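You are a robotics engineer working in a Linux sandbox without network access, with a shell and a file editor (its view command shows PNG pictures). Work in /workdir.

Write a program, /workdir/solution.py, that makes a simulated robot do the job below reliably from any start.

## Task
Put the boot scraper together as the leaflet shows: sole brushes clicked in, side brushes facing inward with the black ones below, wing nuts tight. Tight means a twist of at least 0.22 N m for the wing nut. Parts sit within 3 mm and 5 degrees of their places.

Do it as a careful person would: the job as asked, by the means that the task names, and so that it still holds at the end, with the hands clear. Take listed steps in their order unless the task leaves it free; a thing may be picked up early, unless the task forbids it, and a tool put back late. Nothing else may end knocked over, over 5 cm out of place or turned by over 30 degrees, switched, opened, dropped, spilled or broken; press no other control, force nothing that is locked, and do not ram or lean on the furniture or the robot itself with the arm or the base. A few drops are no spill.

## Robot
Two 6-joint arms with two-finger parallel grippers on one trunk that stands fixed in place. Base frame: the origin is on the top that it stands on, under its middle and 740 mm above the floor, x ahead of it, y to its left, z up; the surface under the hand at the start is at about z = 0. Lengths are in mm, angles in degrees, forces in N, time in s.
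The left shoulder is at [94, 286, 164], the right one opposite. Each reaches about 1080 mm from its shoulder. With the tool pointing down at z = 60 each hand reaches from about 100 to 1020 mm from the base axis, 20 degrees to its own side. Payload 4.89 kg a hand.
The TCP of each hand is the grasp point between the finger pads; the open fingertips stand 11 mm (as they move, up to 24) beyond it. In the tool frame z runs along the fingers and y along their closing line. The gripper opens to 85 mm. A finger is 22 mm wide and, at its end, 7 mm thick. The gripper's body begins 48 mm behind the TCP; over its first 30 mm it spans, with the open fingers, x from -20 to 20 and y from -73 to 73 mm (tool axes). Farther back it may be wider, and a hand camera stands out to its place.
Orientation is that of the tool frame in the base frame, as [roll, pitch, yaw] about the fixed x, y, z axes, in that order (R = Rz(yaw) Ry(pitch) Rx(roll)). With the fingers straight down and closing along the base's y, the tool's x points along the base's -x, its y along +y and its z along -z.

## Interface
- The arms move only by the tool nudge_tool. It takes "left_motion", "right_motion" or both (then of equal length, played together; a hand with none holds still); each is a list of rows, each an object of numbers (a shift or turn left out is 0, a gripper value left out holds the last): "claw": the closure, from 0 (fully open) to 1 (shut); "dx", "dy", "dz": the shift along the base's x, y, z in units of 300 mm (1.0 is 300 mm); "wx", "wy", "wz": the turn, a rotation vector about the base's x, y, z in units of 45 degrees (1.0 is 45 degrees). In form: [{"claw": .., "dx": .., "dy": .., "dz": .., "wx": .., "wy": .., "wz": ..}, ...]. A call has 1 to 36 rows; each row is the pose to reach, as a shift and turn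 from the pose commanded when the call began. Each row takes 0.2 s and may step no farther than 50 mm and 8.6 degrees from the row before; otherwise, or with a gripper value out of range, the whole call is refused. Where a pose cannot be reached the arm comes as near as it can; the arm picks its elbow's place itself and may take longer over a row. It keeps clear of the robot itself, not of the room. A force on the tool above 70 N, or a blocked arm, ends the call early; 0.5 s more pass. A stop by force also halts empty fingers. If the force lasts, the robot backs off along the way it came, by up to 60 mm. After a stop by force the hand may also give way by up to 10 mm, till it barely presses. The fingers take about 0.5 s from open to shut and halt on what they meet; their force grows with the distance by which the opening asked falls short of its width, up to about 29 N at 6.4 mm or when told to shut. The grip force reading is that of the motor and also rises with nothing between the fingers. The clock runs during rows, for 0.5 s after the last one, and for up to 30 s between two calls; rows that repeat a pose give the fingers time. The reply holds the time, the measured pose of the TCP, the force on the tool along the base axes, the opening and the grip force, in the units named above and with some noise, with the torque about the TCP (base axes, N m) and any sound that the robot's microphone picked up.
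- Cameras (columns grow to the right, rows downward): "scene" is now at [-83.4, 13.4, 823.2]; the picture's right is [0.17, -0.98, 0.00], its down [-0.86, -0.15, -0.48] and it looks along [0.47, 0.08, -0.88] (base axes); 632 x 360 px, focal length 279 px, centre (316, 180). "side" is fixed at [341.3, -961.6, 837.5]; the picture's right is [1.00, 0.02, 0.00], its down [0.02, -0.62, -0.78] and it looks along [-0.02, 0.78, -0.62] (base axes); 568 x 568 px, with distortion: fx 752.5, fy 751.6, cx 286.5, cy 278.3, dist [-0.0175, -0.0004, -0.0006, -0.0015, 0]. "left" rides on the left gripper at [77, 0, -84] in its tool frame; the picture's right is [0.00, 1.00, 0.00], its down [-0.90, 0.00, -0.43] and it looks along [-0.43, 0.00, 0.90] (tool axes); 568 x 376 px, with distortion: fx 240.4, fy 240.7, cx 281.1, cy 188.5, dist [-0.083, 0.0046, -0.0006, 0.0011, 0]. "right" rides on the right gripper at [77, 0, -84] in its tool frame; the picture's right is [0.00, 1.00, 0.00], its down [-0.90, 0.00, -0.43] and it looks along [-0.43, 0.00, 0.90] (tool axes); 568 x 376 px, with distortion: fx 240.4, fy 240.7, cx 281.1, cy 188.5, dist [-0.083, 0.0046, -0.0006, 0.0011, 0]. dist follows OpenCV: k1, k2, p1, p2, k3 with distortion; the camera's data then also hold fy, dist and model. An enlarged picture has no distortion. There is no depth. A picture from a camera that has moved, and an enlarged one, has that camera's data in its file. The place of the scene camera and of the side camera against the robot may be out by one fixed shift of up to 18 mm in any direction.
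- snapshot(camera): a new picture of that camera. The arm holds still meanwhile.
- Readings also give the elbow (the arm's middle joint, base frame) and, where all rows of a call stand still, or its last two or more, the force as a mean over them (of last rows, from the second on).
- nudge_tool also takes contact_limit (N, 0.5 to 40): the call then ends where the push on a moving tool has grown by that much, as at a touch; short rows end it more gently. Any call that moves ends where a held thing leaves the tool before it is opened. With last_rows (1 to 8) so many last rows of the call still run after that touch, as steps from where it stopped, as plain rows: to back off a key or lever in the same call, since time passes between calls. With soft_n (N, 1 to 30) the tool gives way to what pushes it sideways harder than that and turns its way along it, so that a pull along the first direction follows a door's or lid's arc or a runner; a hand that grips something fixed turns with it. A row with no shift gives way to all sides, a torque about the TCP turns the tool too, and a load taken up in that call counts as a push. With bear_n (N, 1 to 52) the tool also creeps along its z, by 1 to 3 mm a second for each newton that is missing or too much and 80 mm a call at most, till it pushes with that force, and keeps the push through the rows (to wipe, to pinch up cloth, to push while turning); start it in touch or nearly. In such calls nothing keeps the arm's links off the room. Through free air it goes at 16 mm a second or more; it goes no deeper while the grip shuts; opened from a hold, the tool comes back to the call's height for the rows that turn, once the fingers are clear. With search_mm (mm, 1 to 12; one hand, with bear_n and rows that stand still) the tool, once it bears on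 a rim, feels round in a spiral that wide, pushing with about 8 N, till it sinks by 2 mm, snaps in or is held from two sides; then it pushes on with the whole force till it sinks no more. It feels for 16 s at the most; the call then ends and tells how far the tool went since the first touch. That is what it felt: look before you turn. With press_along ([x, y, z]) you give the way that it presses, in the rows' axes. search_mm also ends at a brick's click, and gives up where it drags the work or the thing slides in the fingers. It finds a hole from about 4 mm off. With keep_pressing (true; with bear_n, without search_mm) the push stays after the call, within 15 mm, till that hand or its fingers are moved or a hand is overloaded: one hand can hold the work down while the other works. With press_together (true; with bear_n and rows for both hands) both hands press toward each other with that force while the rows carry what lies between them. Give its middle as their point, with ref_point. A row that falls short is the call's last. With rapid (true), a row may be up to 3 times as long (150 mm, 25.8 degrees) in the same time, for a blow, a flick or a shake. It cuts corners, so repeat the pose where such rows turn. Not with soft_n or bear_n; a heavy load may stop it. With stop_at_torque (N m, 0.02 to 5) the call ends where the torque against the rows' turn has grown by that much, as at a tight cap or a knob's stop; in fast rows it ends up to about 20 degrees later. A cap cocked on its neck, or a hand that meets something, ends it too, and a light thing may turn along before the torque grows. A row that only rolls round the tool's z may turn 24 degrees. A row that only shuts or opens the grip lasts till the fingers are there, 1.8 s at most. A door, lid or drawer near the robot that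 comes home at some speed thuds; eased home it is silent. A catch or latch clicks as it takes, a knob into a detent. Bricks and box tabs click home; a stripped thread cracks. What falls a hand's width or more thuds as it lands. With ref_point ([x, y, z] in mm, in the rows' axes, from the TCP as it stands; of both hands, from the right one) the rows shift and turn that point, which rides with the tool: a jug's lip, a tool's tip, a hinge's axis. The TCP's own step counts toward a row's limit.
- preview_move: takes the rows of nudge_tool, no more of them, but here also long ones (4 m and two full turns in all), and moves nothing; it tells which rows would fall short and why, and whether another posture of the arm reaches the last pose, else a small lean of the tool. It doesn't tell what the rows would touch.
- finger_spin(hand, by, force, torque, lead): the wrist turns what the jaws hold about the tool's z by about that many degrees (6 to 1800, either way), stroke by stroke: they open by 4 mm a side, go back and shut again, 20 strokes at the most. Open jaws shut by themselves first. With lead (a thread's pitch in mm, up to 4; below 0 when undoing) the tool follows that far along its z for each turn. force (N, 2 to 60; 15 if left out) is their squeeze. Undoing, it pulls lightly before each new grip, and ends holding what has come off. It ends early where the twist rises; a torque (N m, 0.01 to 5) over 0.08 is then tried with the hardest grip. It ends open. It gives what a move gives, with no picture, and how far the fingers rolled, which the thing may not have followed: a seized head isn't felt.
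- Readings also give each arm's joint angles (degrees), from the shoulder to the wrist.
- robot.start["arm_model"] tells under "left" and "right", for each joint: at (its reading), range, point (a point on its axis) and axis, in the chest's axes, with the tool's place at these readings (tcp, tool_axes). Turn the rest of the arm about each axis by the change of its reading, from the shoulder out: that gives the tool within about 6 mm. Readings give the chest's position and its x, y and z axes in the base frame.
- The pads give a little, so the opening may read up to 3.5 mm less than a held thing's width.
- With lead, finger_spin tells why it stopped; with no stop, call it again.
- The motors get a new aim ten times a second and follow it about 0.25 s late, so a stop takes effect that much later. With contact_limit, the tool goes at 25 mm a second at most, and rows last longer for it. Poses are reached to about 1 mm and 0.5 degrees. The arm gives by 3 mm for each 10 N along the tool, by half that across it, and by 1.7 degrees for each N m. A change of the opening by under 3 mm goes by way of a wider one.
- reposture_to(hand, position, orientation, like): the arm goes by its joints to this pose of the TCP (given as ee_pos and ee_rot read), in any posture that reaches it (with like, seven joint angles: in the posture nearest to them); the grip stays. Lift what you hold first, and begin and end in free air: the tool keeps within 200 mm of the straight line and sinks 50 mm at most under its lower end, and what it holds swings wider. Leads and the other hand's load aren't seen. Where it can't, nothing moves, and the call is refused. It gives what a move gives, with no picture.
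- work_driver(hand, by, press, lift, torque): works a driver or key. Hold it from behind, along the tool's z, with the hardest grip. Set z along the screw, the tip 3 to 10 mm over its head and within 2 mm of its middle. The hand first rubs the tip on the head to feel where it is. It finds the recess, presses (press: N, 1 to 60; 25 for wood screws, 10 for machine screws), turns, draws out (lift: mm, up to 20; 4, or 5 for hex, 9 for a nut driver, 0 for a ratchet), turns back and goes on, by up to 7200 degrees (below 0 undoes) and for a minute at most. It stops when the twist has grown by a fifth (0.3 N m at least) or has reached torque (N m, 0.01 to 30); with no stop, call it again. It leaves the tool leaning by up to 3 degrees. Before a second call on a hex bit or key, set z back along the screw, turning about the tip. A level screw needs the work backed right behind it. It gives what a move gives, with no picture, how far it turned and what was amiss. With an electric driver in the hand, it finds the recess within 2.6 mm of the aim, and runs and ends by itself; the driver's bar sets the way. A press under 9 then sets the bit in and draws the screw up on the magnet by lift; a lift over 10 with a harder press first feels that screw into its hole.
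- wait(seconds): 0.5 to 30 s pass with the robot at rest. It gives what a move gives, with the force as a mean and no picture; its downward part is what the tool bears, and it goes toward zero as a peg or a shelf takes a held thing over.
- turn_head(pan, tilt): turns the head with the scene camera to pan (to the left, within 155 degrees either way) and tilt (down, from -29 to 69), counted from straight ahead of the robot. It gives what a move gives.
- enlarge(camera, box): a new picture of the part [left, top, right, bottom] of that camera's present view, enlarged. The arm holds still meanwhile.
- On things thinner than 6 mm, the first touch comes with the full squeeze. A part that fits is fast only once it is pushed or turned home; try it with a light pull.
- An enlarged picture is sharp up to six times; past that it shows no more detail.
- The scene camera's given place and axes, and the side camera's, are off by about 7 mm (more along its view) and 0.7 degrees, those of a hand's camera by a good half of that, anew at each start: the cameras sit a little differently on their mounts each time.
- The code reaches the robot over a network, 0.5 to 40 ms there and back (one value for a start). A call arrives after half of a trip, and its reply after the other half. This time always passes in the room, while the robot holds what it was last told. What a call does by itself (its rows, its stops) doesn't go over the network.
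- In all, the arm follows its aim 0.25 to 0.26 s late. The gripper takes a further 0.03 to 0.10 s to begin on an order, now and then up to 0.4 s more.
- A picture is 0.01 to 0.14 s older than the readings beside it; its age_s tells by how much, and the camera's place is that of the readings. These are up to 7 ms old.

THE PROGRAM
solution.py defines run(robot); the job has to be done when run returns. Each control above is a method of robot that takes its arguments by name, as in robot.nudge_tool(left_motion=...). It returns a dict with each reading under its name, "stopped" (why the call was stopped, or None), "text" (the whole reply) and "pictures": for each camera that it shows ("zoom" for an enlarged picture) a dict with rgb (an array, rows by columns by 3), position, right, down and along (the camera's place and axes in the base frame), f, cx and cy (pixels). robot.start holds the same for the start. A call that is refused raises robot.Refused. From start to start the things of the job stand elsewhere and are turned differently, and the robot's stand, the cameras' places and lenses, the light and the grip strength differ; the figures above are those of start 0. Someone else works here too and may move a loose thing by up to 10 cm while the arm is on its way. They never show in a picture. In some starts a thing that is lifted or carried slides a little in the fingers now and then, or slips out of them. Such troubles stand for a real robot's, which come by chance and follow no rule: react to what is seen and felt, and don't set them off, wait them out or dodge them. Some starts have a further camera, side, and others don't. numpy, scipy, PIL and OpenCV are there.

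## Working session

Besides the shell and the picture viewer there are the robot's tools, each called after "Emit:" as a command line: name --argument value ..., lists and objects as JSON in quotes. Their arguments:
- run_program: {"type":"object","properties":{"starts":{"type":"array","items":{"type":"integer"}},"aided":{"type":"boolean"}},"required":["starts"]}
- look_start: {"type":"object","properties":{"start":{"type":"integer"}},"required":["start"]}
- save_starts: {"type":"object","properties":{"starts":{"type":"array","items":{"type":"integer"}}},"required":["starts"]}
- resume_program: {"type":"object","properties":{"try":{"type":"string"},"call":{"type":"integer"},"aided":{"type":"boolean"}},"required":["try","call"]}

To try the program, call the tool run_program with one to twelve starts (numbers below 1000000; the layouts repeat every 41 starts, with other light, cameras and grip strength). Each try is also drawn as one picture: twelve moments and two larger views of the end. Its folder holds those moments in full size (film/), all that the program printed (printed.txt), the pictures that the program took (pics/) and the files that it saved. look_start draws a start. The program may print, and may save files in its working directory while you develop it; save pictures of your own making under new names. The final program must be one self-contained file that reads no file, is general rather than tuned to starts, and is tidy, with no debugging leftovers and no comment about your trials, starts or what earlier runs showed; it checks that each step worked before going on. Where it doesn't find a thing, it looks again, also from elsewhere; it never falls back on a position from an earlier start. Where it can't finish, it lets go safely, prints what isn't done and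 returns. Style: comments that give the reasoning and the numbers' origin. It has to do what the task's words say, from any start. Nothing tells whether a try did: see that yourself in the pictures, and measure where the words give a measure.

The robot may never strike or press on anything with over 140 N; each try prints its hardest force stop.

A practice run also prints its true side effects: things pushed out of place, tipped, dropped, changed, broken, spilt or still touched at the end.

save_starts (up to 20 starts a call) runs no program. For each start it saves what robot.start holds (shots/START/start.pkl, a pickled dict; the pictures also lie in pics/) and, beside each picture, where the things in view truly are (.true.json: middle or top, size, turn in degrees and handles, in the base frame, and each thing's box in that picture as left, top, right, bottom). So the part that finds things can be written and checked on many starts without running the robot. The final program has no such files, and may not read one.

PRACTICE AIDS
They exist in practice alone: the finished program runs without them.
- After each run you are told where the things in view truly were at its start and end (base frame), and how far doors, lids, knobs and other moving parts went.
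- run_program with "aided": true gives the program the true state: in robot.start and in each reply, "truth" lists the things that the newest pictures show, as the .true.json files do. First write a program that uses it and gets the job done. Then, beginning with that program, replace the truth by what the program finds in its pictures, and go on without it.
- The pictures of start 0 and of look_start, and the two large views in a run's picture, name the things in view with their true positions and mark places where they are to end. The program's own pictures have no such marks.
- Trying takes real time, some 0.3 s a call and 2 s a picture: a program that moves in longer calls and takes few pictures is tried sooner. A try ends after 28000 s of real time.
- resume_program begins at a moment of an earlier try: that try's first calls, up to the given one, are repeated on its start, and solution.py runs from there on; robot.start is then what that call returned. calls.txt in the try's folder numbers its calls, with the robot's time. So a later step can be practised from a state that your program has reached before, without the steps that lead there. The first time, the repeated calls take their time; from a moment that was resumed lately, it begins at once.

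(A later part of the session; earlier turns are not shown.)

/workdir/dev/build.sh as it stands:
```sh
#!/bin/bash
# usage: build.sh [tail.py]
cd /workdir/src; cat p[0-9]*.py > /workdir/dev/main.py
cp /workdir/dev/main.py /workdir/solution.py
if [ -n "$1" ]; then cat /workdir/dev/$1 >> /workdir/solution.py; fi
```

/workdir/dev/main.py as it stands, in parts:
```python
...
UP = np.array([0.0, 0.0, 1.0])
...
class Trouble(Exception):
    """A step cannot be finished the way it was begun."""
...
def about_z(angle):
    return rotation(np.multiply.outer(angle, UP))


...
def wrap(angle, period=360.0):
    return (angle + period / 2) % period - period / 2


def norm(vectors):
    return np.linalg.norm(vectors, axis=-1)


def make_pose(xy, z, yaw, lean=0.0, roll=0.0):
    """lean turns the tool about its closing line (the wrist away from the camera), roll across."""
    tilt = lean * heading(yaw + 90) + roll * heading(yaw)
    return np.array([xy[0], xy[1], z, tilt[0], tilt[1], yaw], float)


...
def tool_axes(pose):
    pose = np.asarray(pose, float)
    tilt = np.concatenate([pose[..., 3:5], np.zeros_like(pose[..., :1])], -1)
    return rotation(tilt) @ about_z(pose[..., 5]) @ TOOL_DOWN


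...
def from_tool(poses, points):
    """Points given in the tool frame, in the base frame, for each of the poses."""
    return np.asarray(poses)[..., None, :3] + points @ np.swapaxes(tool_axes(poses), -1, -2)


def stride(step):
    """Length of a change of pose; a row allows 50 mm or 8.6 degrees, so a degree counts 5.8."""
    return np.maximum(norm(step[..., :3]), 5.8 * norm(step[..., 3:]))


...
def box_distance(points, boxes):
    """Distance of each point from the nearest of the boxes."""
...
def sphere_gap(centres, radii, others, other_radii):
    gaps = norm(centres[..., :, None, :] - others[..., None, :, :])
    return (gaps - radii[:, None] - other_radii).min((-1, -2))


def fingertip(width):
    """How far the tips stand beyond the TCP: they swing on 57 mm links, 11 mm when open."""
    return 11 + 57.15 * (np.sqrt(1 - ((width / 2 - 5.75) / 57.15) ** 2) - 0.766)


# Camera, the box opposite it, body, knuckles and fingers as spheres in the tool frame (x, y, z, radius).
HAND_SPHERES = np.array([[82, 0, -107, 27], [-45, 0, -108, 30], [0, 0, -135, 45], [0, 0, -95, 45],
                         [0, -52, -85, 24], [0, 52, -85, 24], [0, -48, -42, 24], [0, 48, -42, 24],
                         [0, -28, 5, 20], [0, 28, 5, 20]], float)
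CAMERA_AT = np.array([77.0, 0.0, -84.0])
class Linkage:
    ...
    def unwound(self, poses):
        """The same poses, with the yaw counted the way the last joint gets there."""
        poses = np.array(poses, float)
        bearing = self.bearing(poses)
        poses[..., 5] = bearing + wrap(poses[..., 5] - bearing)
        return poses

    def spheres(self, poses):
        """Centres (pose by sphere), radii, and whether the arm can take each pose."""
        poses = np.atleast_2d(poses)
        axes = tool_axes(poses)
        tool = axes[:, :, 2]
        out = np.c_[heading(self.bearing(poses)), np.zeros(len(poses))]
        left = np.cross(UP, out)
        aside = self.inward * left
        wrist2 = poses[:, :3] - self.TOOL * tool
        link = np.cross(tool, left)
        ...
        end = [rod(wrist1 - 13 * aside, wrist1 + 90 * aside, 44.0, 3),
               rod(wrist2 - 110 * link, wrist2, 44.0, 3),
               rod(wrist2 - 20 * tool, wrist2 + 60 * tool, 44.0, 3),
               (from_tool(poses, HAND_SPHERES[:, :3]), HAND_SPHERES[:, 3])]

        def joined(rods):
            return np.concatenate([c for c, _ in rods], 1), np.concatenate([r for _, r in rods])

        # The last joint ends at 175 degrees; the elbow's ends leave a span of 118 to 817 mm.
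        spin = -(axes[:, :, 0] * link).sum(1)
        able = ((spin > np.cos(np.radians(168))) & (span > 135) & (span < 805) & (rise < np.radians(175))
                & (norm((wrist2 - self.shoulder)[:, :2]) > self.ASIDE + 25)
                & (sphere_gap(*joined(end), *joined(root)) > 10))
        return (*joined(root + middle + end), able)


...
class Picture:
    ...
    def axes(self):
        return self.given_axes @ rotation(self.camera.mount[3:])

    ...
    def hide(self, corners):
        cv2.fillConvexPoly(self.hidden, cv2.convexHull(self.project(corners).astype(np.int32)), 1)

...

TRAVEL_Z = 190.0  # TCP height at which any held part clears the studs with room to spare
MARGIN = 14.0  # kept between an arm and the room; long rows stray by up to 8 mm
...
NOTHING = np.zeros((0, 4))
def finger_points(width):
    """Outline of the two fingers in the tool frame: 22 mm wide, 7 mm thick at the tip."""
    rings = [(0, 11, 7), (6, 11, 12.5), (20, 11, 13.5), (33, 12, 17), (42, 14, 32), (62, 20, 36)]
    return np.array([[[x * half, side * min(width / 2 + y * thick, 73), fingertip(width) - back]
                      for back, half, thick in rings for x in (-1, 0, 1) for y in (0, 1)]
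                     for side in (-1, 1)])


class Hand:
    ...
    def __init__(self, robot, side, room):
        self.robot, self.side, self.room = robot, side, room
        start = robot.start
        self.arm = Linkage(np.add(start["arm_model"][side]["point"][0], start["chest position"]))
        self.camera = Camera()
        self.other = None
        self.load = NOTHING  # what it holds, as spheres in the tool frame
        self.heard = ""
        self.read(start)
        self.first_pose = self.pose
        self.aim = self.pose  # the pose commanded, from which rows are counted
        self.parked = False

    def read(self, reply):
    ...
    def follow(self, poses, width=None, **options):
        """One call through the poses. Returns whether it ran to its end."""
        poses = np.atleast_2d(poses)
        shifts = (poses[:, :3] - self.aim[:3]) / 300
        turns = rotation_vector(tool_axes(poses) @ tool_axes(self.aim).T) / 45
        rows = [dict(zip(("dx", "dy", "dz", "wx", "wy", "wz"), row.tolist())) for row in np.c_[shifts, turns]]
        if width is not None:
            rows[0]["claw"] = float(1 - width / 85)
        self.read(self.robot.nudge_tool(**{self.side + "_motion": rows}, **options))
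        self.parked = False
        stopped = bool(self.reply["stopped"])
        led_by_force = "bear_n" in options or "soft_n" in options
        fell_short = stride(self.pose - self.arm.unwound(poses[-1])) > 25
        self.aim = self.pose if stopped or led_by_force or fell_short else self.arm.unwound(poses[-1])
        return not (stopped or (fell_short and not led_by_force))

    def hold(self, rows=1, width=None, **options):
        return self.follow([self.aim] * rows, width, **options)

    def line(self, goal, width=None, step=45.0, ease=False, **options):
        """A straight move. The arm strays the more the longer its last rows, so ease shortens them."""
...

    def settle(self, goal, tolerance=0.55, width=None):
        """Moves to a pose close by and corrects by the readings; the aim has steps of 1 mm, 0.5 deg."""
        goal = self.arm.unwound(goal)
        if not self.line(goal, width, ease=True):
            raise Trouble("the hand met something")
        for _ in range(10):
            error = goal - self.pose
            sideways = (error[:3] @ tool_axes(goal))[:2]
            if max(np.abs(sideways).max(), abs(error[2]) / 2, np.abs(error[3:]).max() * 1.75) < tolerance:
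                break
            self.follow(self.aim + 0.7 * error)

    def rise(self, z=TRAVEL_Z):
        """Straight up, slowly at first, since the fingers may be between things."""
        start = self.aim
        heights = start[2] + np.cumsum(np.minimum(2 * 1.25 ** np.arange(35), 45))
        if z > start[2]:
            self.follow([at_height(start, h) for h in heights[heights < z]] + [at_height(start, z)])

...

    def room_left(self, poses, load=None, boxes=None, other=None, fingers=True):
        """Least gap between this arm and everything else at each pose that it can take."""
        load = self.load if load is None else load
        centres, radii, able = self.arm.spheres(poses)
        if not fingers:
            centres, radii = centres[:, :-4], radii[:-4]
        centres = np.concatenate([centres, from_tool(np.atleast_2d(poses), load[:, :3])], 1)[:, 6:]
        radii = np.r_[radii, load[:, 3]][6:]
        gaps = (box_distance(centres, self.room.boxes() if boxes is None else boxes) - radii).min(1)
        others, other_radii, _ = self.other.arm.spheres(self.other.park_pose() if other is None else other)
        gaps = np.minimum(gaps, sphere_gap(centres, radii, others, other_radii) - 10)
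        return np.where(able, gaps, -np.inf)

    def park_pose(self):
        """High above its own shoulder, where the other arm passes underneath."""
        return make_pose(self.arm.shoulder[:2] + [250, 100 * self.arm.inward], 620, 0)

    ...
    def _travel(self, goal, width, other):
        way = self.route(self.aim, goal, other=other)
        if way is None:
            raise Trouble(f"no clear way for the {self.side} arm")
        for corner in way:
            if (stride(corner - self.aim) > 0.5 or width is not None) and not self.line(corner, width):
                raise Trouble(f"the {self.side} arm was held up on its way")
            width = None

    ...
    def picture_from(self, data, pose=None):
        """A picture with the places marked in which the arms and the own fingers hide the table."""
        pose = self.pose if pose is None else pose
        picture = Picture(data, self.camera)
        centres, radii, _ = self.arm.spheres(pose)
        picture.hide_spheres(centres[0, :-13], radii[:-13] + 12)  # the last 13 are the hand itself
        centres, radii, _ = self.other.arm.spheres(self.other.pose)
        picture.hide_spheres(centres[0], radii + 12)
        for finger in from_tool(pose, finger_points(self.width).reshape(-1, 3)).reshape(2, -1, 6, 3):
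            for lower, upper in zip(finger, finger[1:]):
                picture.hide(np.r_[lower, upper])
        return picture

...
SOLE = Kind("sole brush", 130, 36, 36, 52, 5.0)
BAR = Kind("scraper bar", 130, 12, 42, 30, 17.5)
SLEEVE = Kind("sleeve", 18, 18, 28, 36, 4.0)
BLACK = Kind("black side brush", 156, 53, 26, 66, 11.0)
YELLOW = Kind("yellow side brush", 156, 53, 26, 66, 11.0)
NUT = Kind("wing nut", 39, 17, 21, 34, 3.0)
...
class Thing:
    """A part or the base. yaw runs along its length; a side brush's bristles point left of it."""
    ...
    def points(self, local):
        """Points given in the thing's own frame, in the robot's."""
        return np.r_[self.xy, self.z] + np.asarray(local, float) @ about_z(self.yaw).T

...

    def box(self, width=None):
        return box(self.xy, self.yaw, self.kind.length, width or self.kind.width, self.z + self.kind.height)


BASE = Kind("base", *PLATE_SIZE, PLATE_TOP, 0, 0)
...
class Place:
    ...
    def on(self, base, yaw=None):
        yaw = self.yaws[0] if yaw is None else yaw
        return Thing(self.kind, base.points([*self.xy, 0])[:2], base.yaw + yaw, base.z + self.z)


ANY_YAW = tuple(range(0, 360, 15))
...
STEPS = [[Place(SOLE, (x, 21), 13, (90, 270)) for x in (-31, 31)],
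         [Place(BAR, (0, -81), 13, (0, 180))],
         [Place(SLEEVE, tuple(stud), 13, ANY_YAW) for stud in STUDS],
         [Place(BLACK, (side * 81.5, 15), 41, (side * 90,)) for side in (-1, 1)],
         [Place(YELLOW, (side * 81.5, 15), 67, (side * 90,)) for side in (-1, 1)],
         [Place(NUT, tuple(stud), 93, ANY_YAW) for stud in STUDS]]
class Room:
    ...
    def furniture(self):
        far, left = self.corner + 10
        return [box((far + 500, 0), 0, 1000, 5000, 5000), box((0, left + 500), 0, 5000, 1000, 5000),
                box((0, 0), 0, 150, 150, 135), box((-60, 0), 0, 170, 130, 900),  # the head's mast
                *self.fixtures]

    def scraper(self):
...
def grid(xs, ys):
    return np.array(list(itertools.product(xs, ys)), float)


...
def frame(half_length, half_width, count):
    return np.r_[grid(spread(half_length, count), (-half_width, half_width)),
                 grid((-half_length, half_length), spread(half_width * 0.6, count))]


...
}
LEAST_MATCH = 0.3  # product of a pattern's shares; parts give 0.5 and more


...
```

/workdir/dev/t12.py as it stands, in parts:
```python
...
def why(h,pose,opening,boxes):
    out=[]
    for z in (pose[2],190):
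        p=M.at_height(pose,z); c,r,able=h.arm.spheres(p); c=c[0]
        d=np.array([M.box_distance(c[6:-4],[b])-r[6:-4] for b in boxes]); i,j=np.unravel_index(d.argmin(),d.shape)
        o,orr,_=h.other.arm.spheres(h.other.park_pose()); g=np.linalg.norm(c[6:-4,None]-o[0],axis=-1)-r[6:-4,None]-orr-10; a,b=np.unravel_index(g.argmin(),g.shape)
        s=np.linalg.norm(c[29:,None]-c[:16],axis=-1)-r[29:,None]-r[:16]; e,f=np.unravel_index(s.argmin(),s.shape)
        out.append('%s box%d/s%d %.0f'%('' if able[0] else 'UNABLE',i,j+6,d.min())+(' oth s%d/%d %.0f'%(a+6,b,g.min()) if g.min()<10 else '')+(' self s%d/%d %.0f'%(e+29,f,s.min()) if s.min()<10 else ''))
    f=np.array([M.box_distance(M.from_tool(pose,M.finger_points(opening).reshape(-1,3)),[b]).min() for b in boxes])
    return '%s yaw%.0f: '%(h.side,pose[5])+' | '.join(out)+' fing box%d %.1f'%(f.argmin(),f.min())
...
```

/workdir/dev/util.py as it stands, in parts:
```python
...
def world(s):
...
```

```bash
cd /workdir/src; python3 - <<'E'
s=open('p2_room.py').read()
s=s.replace('''        """Centres (pose by sphere), radii, and whether the arm can take each pose."""''','''        """Centres (pose by sphere), radii, and how far each pose is from what the arm cannot do."""''')
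a=s.index('        # The last joint ends at 175')
s=s[:a]+'''        # The last joint ends at 175 degrees and the elbow's ends leave a span of 118 to 817 mm.
        # preview_move refuses poses in which these spheres come within 25 mm of the arm's own root.
        spin = np.degrees(np.arccos(np.clip(-(axes[:, :, 0] * link).sum(1), -1, 1)))
        slack = np.min([2 * (168 - spin), 2 * (810 - span), span - 130, 2 * (175 - np.degrees(rise)),
                        norm((wrist2 - self.shoulder)[:, :2]) - self.ASIDE - 20,
                        sphere_gap(*joined(end), *joined(root)) - 25], 0)
        return (*joined(root + middle + end), slack)
'''
s=s.replace('''# Camera, the box opposite it, body, knuckles and fingers as spheres in the tool frame (x, y, z, radius).
HAND_SPHERES = np.array([[82, 0, -107, 27], [-45, 0, -108, 30], [0, 0, -135, 45], [0, 0, -95, 45],
                         [0, -52, -85, 24], [0, 52, -85, 24],''','''# Camera, the box opposite it, body, knuckles and fingers as spheres in the tool frame (x, y, z, radius).
HAND_SPHERES = np.array([[82, 0, -107, 27], [-45, 0, -108, 30], [0, 0, -135, 45], [0, 0, -95, 45],
                         [0, -49, -80, 22], [0, 49, -80, 22],''')
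open('p2_room.py','w').write(s)

s=open('p5_things.py').read()
s=s.replace('''        return [box((far + 500, 0), 0, 1000, 5000, 5000), box((0, left + 500), 0, 5000, 1000, 5000),
                box((0, 0), 0, 150, 150, 135), box((-60, 0), 0, 170, 130, 900),  # the head's mast
                *self.fixtures]''','''        walls = [box((far + 500, 0), 0, 1000, 5000, 5000), box((0, left + 500), 0, 5000, 1000, 5000)]
        # The head's pole leans back from a foot under the robot's middle.
        mast = [box((0, 0), 0, 110, 110, 135), box((-70, 0), 180, 240, 44, 950, wedge=True)]
        return walls + mast + self.fixtures''')
s=s.replace('''    def box(self, width=None):''','''    def spine(self):
        """Points along its middle, such that balls of its half width round them make up its shape."""
        count = int(np.ceil(self.kind.length / self.kind.width))
        half = (self.kind.length - self.kind.width) / 2
        return self.points([[x, 0, self.kind.height / 2] for x in np.linspace(-half, half, count)])

    def box(self, width=None):''')
open('p5_things.py','w').write(s)

s=open('p4_hand.py').read()
s=s.replace('TRAVEL_Z = 190.0','TRAVEL_Z = 180.0')
s=s.replace('''        self.heard = ""
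        self.read(start)''','''        self.heard = ""
        self.shunned = []  # poses at which something went wrong
        self.read(start)''')
s=s.replace('''        self.aim = self.pose if stopped or led_by_force or fell_short else self.arm.unwound(poses[-1])
''','''        self.aim = self.pose if stopped or led_by_force or fell_short else self.arm.unwound(poses[-1])
        if fell_short and not (stopped or led_by_force):
            self.shunned.append(self.arm.unwound(poses[-1]))
''')
s=s.replace('''    def settle(self, goal, tolerance=0.55, width=None):
        """Moves to a pose close by and corrects by the readings; the aim has steps of 1 mm, 0.5 deg."""
        goal = self.arm.unwound(goal)
        if not self.line(goal, width, ease=True):
            raise Trouble("the hand met something")
''','''    def creep(self, goal, force=7.0):
        """A slow, straight move among things, which ends at a touch. Returns whether it got there."""
        return self.line(self.arm.unwound(goal), step=10, ease=True, contact_limit=force)

    def settle(self, goal, tolerance=0.55):
        """Creeps to a pose and corrects by the readings; the aim has steps of 1 mm and 0.5 degrees."""
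        goal = self.arm.unwound(goal)
        if not self.creep(goal):
            raise Trouble("the hand met something")
''')
s=s.replace('''    def rise(self, z=TRAVEL_Z):''','''    def sink(self, z, force):
        """Lets the tool bear down with a force, till it is at a height or sinks no more.

        Returns how far it stays above that height. It sinks by 1.8 mm a second for each newton.
        """
        before = np.inf
        while z + 1.5 < self.pose[2] < before - 0.5:
            before = self.pose[2]
            self.hold(int(np.clip((before - z) / (0.36 * force) - 1, 2, 12)), bear_n=force)
        return self.pose[2] - z

    def rise(self, z=TRAVEL_Z):''')
a=s.index('    def room_left'); b=s.index('    def park_pose')
s=s[:a]+'''    def room_left(self, poses, load=None, boxes=None, other=None, fingers=True):
        """Least gap at each pose between this arm and everything else, its own limits included."""
        poses = np.atleast_2d(poses)
        load = self.load if load is None else load
        centres, radii, slack = self.arm.spheres(poses)
        moving = slice(6, None if fingers else -4)  # the first six make up the shoulder
        centres = np.concatenate([centres[:, moving], from_tool(poses, load[:, :3])], 1)
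        radii = np.r_[radii[moving], load[:, 3]]
        others, other_radii, _ = self.other.arm.spheres(self.other.park_pose() if other is None else other)
        gaps = np.min([(box_distance(centres, self.room.boxes() if boxes is None else boxes) - radii).min(1),
                       sphere_gap(centres, radii, others, other_radii) - 15, slack], 0)
        for shunned in self.shunned:
            gaps[stride(poses - shunned) < 10] = 0
        return gaps

'''+s[b:]
s=s.replace('''            if (stride(corner - self.aim) > 0.5 or width is not None) and not self.line(corner, width):
''','''            needed = stride(corner - self.aim) > 0.5 or width is not None
            if needed and not self.line(corner, width, ease=self.room_left(corner)[0] < 2 * MARGIN):
''')
s=s.replace('''                picture.hide(np.r_[lower, upper])
        return picture''','''                picture.hide(np.r_[lower, upper])
        return picture''')
open('p4_hand.py','w').write(s)

s=open('p6_find.py').read()
s=s.replace('''LEAST_MATCH = 0.3  # product of a pattern's shares; parts give 0.5 and more
''','''# A match is the product of a pattern's shares. Below these, other things can match as well as parts.
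SURE_MATCH = {BASE: 0.55, BLACK: 0.5, YELLOW: 0.5, SOLE: 0.65, BAR: 0.8, NUT: 0.68, SLEEVE: 0.88}
LEAST_MATCH = 0.3
''')
open('p6_find.py','w').write(s)
E
cat > p8_grip.py <<'E'

# ---------------------------------------------------------------- choosing grips

GRIP_GAP = 2.0  # least gap beside the fingers and the arm on the slow way down


@dataclass
class Grip:
    hand: Hand
    kind: Kind
    local: np.ndarray  # the hand's pose in the part's own frame
    opening: float
    width: float  # of the part between the pads
    level: np.ndarray  # local once the part has lined up with the pads
    cost: float = 0.0

    def pose(self, thing):
        """The hand's pose when the part is where the thing is."""
        tilt = about_z(thing.yaw)[:2, :2] @ self.local[3:5]
        return self.hand.arm.unwound(np.r_[thing.points(self.local[:3]), tilt, self.local[5] + thing.yaw])

    def part(self, pose):
        """Where the part is when the hand has that pose."""
        yaw = pose[5] - self.local[5]
        foot = pose[:3] - about_z(yaw) @ self.local[:3]
        return Thing(self.kind, foot[:2], yaw, foot[2])

    def load(self):
        """The part as spheres in the tool frame."""
        spine = Thing(self.kind, np.zeros(2), 0).spine()
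        return np.c_[(spine - self.local[:3]) @ tool_axes(self.local),
                     np.full(len(spine), max(self.kind.width, self.kind.height) / 2)]


def grips(hand, kind, upright):
    """Ways to hold a part. To be fitted it is held upright at its middle, else any way will do."""
    long = kind.length > 100
    yaws = ANY_YAW if kind is SLEEVE else (0, 180)
    if kind is NUT and not upright:
        yaws = (0, 180, -20, 20, 160, 200, 90, 270)  # the last two span the wings
    shifts = (0, -15, 15, -30, 30) if long and not upright else (0,)
    leans = (0,) if upright else (0, -12, 12, -24, 24, -36, 36)
    rolls = (0, -10, 10, -20, 20) if long and not upright else (0,)
    for yaw, shift, lean, roll in itertools.product(yaws, shifts, leans, rolls):
        width = kind.length if kind is NUT and yaw % 180 == 90 else kind.width
        # The fingers' lowest corner stays at the height that their tips have in an upright grip.
        tips = kind.tips + 11 * abs(np.sin(np.radians(lean))) + (width / 2 + 8) * abs(np.sin(np.radians(roll)))
        local, level = make_pose((0, 0), 0, yaw, lean, roll), make_pose((0, 0), 0, yaw, lean)
        for pose in local, level:
            pose[:3] = [shift, 0, tips + 8] - (fingertip(width) - 8) * tool_axes(pose)[:, 2]
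        cost = abs(lean) + abs(shift) + 2 * abs(roll) + (kind is NUT) * abs(wrap(yaw, 180)) / 2
        for spare in (kind.opening - kind.width, 7):
            yield Grip(hand, kind, local, width + spare, width, level, cost + kind.opening - kind.width - spare)


def way_down_gap(hand, poses, opening, boxes):
    """Least gap round the arm and round the fingers on the way straight down to each pose."""
    poses = np.atleast_2d(poses)
    gaps = box_distance(from_tool(poses, finger_points(opening).reshape(-1, 3)), boxes).min(1)
    for share in (0, 0.4, 1):
        left = gaps >= GRIP_GAP
        if left.any():
            on_the_way = poses[left] + share * np.outer(TRAVEL_Z - poses[left, 2], np.r_[UP, 0, 0, 0])
            gaps[left] = np.minimum(gaps[left], hand.room_left(on_the_way, NOTHING, boxes, fingers=False))
    return gaps


def tightness(gap):
    return 5 * max(12 - gap, 0)


def clear_grips(hand, part, upright):
    """The grips with which the hand gets at a part where it lies and sees it, the best first."""
    boxes, clear = hand.room.boxes(without=part), []
    options = list(grips(hand, part.kind, upright))
    for opening in {grip.opening for grip in options}:
        group = [grip for grip in options if grip.opening == opening]
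        poses = np.array([grip.pose(part) for grip in group])
        sights = np.linspace(from_tool(poses, CAMERA_AT[None])[:, 0] + LOOK_RISE * UP, part.points(UP), 12)
        in_view = box_distance(sights, hand.room.furniture()).min(0) > 5
        clear += [replace(grip, cost=grip.cost + tightness(gap))
                  for grip, gap in zip(group, way_down_gap(hand, poses, opening, boxes) * in_view) if gap >= GRIP_GAP]
    return sorted(clear, key=lambda grip: grip.cost)


def fitting_gaps(hand, place, base):
    """For each yaw of the hand over the base, the gap that the arm keeps as it fits a part."""
    upright = next(grips(hand, place.kind, upright=True))
    poses = [upright.pose(place.on(base, yaw)) for yaw in ANY_YAW]
    gaps = way_down_gap(hand, poses, place.kind.opening, hand.room.furniture())
    if place.kind is NUT:  # from there, each stroke goes half a turn clockwise
        gaps = np.min([np.roll(gaps, shift) for shift in range(len(ANY_YAW) // 2 + 1)], 0)
    return dict(zip(ANY_YAW, gaps))


def out_of_reach(hands, base, gap):
    """Whether the base has a place at which neither hand can work with that gap."""
    for place in itertools.chain(*STEPS):
        yaws = [(yaw + flip) % 360 for yaw in place.yaws for flip in (0, 180)]
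        if not any(max(map(fitting_gaps(hand, place, base).get, yaws)) >= gap for hand in hands):
            return True
    return False


def best_fitting(hands, parts, places):
    """The grip, part, place and yaw with which a part is best taken straight to a place, or None."""
    base, ways = hands[0].room.base, []
    for hand in hands:
        picks = [(grip, part) for part in parts for grip in clear_grips(hand, part, upright=True)]
        for place in places if picks else ():
            gaps = fitting_gaps(hand, place, base)
            for (grip, part), yaw in itertools.product(picks, place.yaws):
                gap = gaps[(yaw + grip.local[5]) % 360]
                if gap >= GRIP_GAP:
                    turn = abs(wrap(base.yaw + yaw - part.yaw))
                    cost = grip.cost + tightness(gap) - min(gap, 60) / 6 + 6 * hand.parked + turn / 60
                    ways.append((cost, grip, part, place, yaw))
    return min(ways, key=lambda way: way[0])[1:] if ways else None


def free_spots(room, kind):
    """Where a part could be put down in the kit's half of the table, roomy spots near the base first."""
    far, left = room.corner
    spots = [Thing(kind, xy, yaw) for xy in grid(np.arange(120, far - 90, 25), np.arange(left - 880, left - 90, 25))
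             for yaw in ((0, 45, 90, 135) if kind.length > 100 else (0,))]
    gaps = box_distance([spot.spine() for spot in spots], room.boxes()).min(1) - kind.width / 2
    costs = norm([spot.xy - room.base.xy for spot in spots]) - 6 * np.minimum(gaps, 45)
    return [spots[i] for i in np.argsort(costs) if gaps[i] > 22]


def best_spot(grip, hands, places):
    """A free spot where the grip can put its part down so that it can go on to one of the places."""
    room = grip.hand.room
    spots = free_spots(room, grip.kind)
    turns = (0, 180) if grip.kind.length > 100 else range(0, 360, 45)
    for some in np.array_split(spots, len(spots) // 40 + 1):
        some = [replace(spot, yaw=spot.yaw + turn) for spot in some for turn in turns]
        gaps = way_down_gap(grip.hand, [grip.pose(spot) for spot in some], grip.opening, room.boxes()) if some else ()
        for spot in itertools.islice((spot for spot, gap in zip(some, gaps) if gap > 12), 0, None, 3):
            way = best_fitting(hands, [spot], places) if places else None
            if (way and way[0].cost < 15) or (not places and any(clear_grips(hand, spot, True) for hand in hands)):
                return spot
    return None
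E
sed -i 's/^GRIP_GAP = 2.0 .*/&\nLOOK_RISE = 70.0  # over its grip, where the fingers clear the highest part, the hand looks at a part/' p8_grip.py
cd ../dev; ./build.sh; cat > t11.py <<'E'
from util import *
import main as M,time,sys
np.set_printoptions(precision=0,suppress=True,linewidth=170)
for s in map(int,sys.argv[1:]) if sys.argv[1:] else range(20):
    room,H=world(s); t0=time.time(); out=[]
    if M.out_of_reach(H,room.base,4):
        for d in (20,32,45,70,100):
            ok=[st for st in M.STUDS if not M.out_of_reach(H,M.replace(room.base,xy=room.base.points([*(d*st/M.norm(st)),0])[:2]),8)]
            if ok: break
        out.append('DRAG %d %s'%(d,ok)); st=ok[0]; room.base=M.replace(room.base,xy=room.base.points([*(d*st/M.norm(st)),0])[:2])
        out.append('way:%s'%[p.kind.name for p in room.loose if M.box_distance(p.spine()*[1,1,0],room.scraper()).min()<p.kind.width/2+6])
        room.loose=[p for p in room.loose if M.box_distance(p.spine()*[1,1,0],room.scraper()).min()>=p.kind.width/2+6]
    for step in M.STEPS:
        k=step[0].kind
        for n in range(12):
            parts=[p for p in room.loose if p.kind is k]; places=[p for p in step if p not in room.filled]
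            if not parts or not places: break
            w=M.best_fitting(H,parts,places)
            if w:
                if w[0].cost>30: out.append('(%s %.0f)'%(k.name,w[0].cost))
                room.filled.append(w[2]); room.loose=[p for p in room.loose if p is not w[1]]; continue
            G=sorted([(g,p) for p in parts for h in H for g in M.clear_grips(h,p,False)[:1]],key=lambda a:a[0].cost)
            if not G: out.append('[%s %s NO GRIP]'%(k.name,[p.xy for p in parts])); break
            g,p=G[0]; room.loose=[q for q in room.loose if q is not p]
            spot=M.best_spot(M.replace(g,local=g.level),H,places)
            out.append('[%s %s %s%.0f %s->%s]'%(k.name.split()[0],p.xy,g.hand.side[0],g.cost,g.local[3:],spot and spot.xy))
            if spot: room.loose.append(spot)
    print(s,'%.0fs'%(time.time()-t0),' '.join(out),flush=True)
E
python3 t11.py
```

```text
0 8s (sleeve 59) [yellow [521. 453.] l12 [ -0. -12.   0.]->[270. -71.]] [wing [441. 511.] l24 [ -0. -24.   0.]->[270. 304.]]
1 9s DRAG 45 [array([-95.,  65.]), array([95., 65.])] way:['black side brush'] [sole [144. 613.] l12 [ -0. -12.   0.]->[120. 131.]] [sleeve [346. 667.] l0 [0. 0. 0.]->[470. 306.]] [wing [498. 552.] l0 [0. 0. 0.]->[470. 306.]]
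2 11s [sole [248. 438.] r15 [0. 0. 0.]->[145.  81.]] [sleeve [615. 374.] l12 [ -0. -12.   0.]->[470.  81.]] [sleeve [ 581. -172.] l12 [  3. -12.  15.]->[470.  81.]] [sleeve [611. 451.] l24 [ 17. -17.  45.]->[470.  81.]] (black side brush 56) (yellow side brush 38) (wing nut 35) [wing [341. 487.] r24 [  0.  24. 180.]->[145.  81.]]
3 7s DRAG 32 [array([-95.,  65.])] way:['black side brush'] (sole brush 47) [scraper [463. 461.] l0 [0. 0. 0.]->[495. 331.]] (sleeve 33) [wing [634. 100.] l17 [  0.  12. 180.]->[320. 581.]] [wing [123. 612.] l46 [-12.  34.  20.]->[295. 581.]]
4 8s [sole [412. 683.] l33 [10. 12.  0.]->[195.   6.]] [sleeve [202. 569.] l12 [ -0. -12.   0.]->[470. 281.]] [sleeve [612. 530.] l24 [-17. -17. 315.]->[470. 256.]] (wing nut 42) [wing [560.  27.] l22 [  4. -11.  20.]->[320. 456.]]
5 9s (sole brush 44) [sole [208. 559.] l24 [ -0. -24.   0.]->[145. 181.]] [sleeve [221. 694.] l24 [ -0. -24.   0.]->[195. 206.]] [black [349. 454.] l46 [20.  0.  0.]->[170. 181.]] (yellow side brush 36) [wing [570. 658.] l12 [ -0. -12.   0.]->[370. 106.]]
6 6s [sole [390. 433.] r20 [-10.   0.   0.]->[120. 106.]]
7 10s DRAG 20 [array([ 95., -35.])] way:[] (sole brush 43) [sole [ 249. -290.] l40 [0. 0. 0.]->[420. -69.]] [sleeve [ 667. -200.] l12 [-12.   0. 270.]->[145. -69.]] (wing nut 40) (wing nut 54) [wing [584. 397.] l22 [ -4. -11. 160.]->[295. 231.]] [wing [395. 489.] r34 [ -8. -23. -20.]->[295. 231.]]
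8 9s [sole [ 220. -283.] l12 [ -0. -12.   0.]->[ 145. -119.]] [sole brush [array([407., 505.])] NO GRIP] [sleeve [451. 423.] r12 [-10.   6. 240.]->[120.  56.]] (wing nut 48) [wing [538. 457.] r46 [ 12. -34.  20.]->[320. -69.]]
9 12s [sole [549. 467.] l24 [  0.  24. 180.]->[470. 404.]] [sole [ 298. -235.] l77 [10.  0.  0.]->[470. 404.]] (yellow side brush 53) [yellow [280. 457.] l12 [ -0. -12.   0.]->[220. -71.]] [wing [396. 492.] l20 [ -0. -12.   0.]->[420. 129.]]
10 7s [sole [320. 465.] r41 [-10.  12.   0.]->[145.  77.]] (sleeve 42) [wing [462. -52.] l26 [  4. -11.  20.]->[145.  52.]]
11 10s [sole [265. 503.] r32 [-10.  12.   0.]->[ 120. -146.]] (sleeve 48) [sleeve [571. 384.] l52 [-8.  8. 45.]->[120. 104.]] [black [222. 313.] r35 [0. 0. 0.]->[ 270. -171.]] [wing [507. 514.] l24 [ -0. -24.   0.]->[245. 304.]]
12 7s DRAG 20 [array([-95.,  65.]), array([95., 65.])] way:[] [sleeve [607. 527.] l25 [ 21. -12.  60.]->[470. 306.]] (black side brush 52) [wing [253. 696.] l34 [ -8.  23. 200.]->[320. 106.]] [wing [615.   8.] l34 [-8. 23. 20.]->[320. 481.]]
13 5s (sole brush 43) [sleeve [484. 458.] l24 [  6. -23.  15.]->[445.  77.]] (yellow side brush 48) (wing nut 37) [wing [377. 487.] r69 [-24.   0. 270.]->[295. 252.]]
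14 8s DRAG 20 [array([ 95., -35.])] way:[] [sole [265. 467.] r18 [ -0. -12. 180.]->[ 145. -144.]] (wing nut 47)
15 6s (sole brush 47) (black side brush 51) [yellow [282. -37.] l40 [20.  0.  0.]->[295. 333.]] (wing nut 34) [wing [484. 488.] l12 [ -0. -12.   0.]->[420. 108.]]
16 10s [sole [251. 553.] l20 [-10.   0. 180.]->[120. -94.]] [sleeve [367. 604.] l24 [ 17. -17.  45.]->[445. 306.]] [yellow [298. 431.] l12 [ 0. 12.  0.]->[295. 356.]] (wing nut 34)
17 10s [sole [611. 413.] l28 [ 0. 12.  0.]->[145.  56.]] (scraper bar 47) [sleeve [275. 449.] r12 [ -0. -12.   0.]->[145.  81.]] [sleeve [ 559. -171.] l12 [ -0. -12.   0.]->[145.  56.]] (wing nut 54) [wing [370. 465.] l24 [ -0. -24.   0.]->[320. -94.]]
18 9s DRAG 45 [array([-95.,  65.])] way:[] (scraper bar 47) [black [209. 599.] l12 [ -0. -12.   0.]->[295. 631.]] [wing [325. 800.] l24 [ -0. -24.   0.]->[345. 606.]]
19 11s [sole [ 216. -276.] l12 [ -0. -12.   0.]->[145.   6.]] [sole [475. 438.] r36 [ 0. 36.  0.]->[145.   6.]] [sleeve [235. 445.] r12 [ -0. -12.   0.]->[145.  81.]] (yellow side brush 34) (wing nut 41)
```

```bash
cd /workdir/dev; sed -i 's/c,r,able=h.arm.spheres(p); c=c\[0\]/c,r,able=h.arm.spheres(p); c=c[0]; able=able>2/' t12.py; cat > t9.py <<'E'
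from t12 import *
room,H=world(8); p=min(room.loose,key=lambda t:np.linalg.norm(t.xy-(407,505))); h=H[0]
print([(q.kind.name,q.xy,q.yaw) for q in room.loose if M.norm(q.xy-p.xy)<200], len(room.furniture()),len(room.scraper()))
for g in M.grips(h,p.kind,False):
    if g.opening<45 and g.local[5]==0 and g.local[3]>15 and abs(g.local[4])<13: print(g.local,why(h,g.pose(p),g.opening,room.boxes(p)))
E
python3 t9.py
```

```text
[('yellow side brush', array([294., 359.]), -157.0), ('sleeve', array([451., 423.]), 174.0), ('sole brush', array([407., 505.]), -10.0), ('wing nut', array([538., 457.]), 5.0), ('wing nut', array([499., 356.]), -133.0)] 8 6
[ 0. -5. 36. 20.  0.  0.] left yaw-10:  box1/s29 -12 |  box1/s29 -12 fing box1 0.8
[ -3.  -5.  38.  20. -12.   0.] left yaw-10:  box1/s29 -7 |  box1/s29 -7 fing box1 0.0
[ 3. -5. 38. 20. 12.  0.] left yaw-10:  box1/s29 -15 |  box1/s29 -15 fing box1 2.8
[-15.  -5.  36.  20.   0.   0.] left yaw-10:  box1/s29 -10 |  box1/s29 -10 fing box1 0.0
[-18.  -5.  38.  20. -12.   0.] left yaw-10:  box1/s29 -3 |  box1/s29 -3 fing box1 0.0
[-12.  -5.  38.  20.  12.   0.] left yaw-10:  box1/s29 -14 |  box1/s29 -14 fing box1 0.2
[15. -5. 36. 20.  0.  0.] left yaw-10:  box1/s29 -13 |  box1/s29 -13 fing box1 3.4
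[ 12.  -5.  38.  20. -12.   0.] left yaw-10:  box1/s29 -10 |  box1/s29 -10 fing box1 1.3
[18. -5. 38. 20. 12.  0.] left yaw-10:  box1/s29 -15 |  box1/s29 -15 fing box1 5.4
[-30.  -5.  36.  20.   0.   0.] left yaw-10:  box1/s29 -8 |  box1/s29 -8 fing box1 0.0
[-33.  -5.  38.  20. -12.   0.] left yaw-10: UNABLE box1/s43 -3 |  box1/s43 -3 fing box1 0.0
[-27.  -5.  38.  20.  12.   0.] left yaw-10:  box1/s29 -13 |  box1/s29 -13 fing box1 0.0
[30. -5. 36. 20.  0.  0.] left yaw-10:  box1/s29 -14 |  box1/s29 -14 fing box1 6.0
[ 27.  -5.  38.  20. -12.   0.] left yaw-10:  box1/s29 -12 |  box1/s29 -12 fing box1 3.9
[33. -5. 38. 20. 12.  0.] left yaw-10:  box1/s29 -15 |  box1/s29 -15 fing box20 7.8
```

```bash
cd /workdir/src; python3 - <<'E'
s=open('p8_grip.py').read()
s=s.replace('''    rolls = (0, -10, 10, -20, 20) if long and not upright else (0,)''','''    rolls = (0, -8, 8, -15, 15, -23, 23, -30, 30) if long and not upright else (0,)''')
s=s.replace('''        # The fingers' lowest corner stays at the height that their tips have in an upright grip.
        tips = kind.tips + 11 * abs(np.sin(np.radians(lean))) + (width / 2 + 8) * abs(np.sin(np.radians(roll)))
''','''        # The fingers' lowest corner stays clear of the table, and the higher finger must get a hold.
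        leaning, rolling = np.abs(np.sin(np.radians([lean, roll])))
        tips = max(kind.tips, 2.5 + 11 * leaning + (width / 2 + 8) * rolling)
        if tips + width / 2 * rolling > kind.height - 7 or (roll and abs(lean) > 12):
            continue
''')
open('p8_grip.py','w').write(s)
E
cd ../dev; ./build.sh; python3 t11.py 4 5 8 15 1 9
```

```text
4 10s [sole [412. 683.] l30 [15.  0.  0.]->[195.   6.]] [sleeve [202. 569.] l12 [ -0. -12.   0.]->[470. 281.]] [sleeve [612. 530.] l24 [-17. -17. 315.]->[470. 256.]] (wing nut 42) [wing [560.  27.] l22 [  4. -11.  20.]->[320. 456.]]
5 9s (sole brush 44) [sole [208. 559.] l24 [ -0. -24.   0.]->[145. 181.]] [sleeve [221. 694.] l24 [ -0. -24.   0.]->[195. 206.]] [black [349. 454.] l51 [15.  0.  0.]->[170. 181.]] (yellow side brush 36) [wing [570. 658.] l12 [ -0. -12.   0.]->[370. 106.]]
8 10s [sole [ 220. -283.] l12 [ -0. -12.   0.]->[ 145. -119.]] [sole [407. 505.] l81 [30.  0.  0.]->[120. -94.]] [sleeve [451. 423.] r12 [-10.   6. 240.]->[120.  56.]] (wing nut 48) [wing [538. 457.] r46 [ 12. -34.  20.]->[320. -69.]]
15 7s (sole brush 47) (black side brush 51) [yellow [282. -37.] l36 [15.  0.  0.]->[270. -67.]] (wing nut 34) [wing [484. 488.] l12 [ -0. -12.   0.]->[420. 108.]]
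1 10s DRAG 45 [array([-95.,  65.]), array([95., 65.])] way:['black side brush'] [sole [144. 613.] l12 [ -0. -12.   0.]->[120. 131.]] [sleeve [346. 667.] l0 [0. 0. 0.]->[470. 306.]] [wing [498. 552.] l0 [0. 0. 0.]->[470. 306.]]
9 9s [sole [549. 467.] l24 [  0.  24. 180.]->[470. 404.]] [sole [ 298. -235.] l74 [8. 0. 0.]->[470. 404.]] (yellow side brush 53) [yellow [280. 457.] l12 [ -0. -12.   0.]->[220. -71.]] [wing [396. 492.] l20 [ -0. -12.   0.]->[420. 129.]]
```

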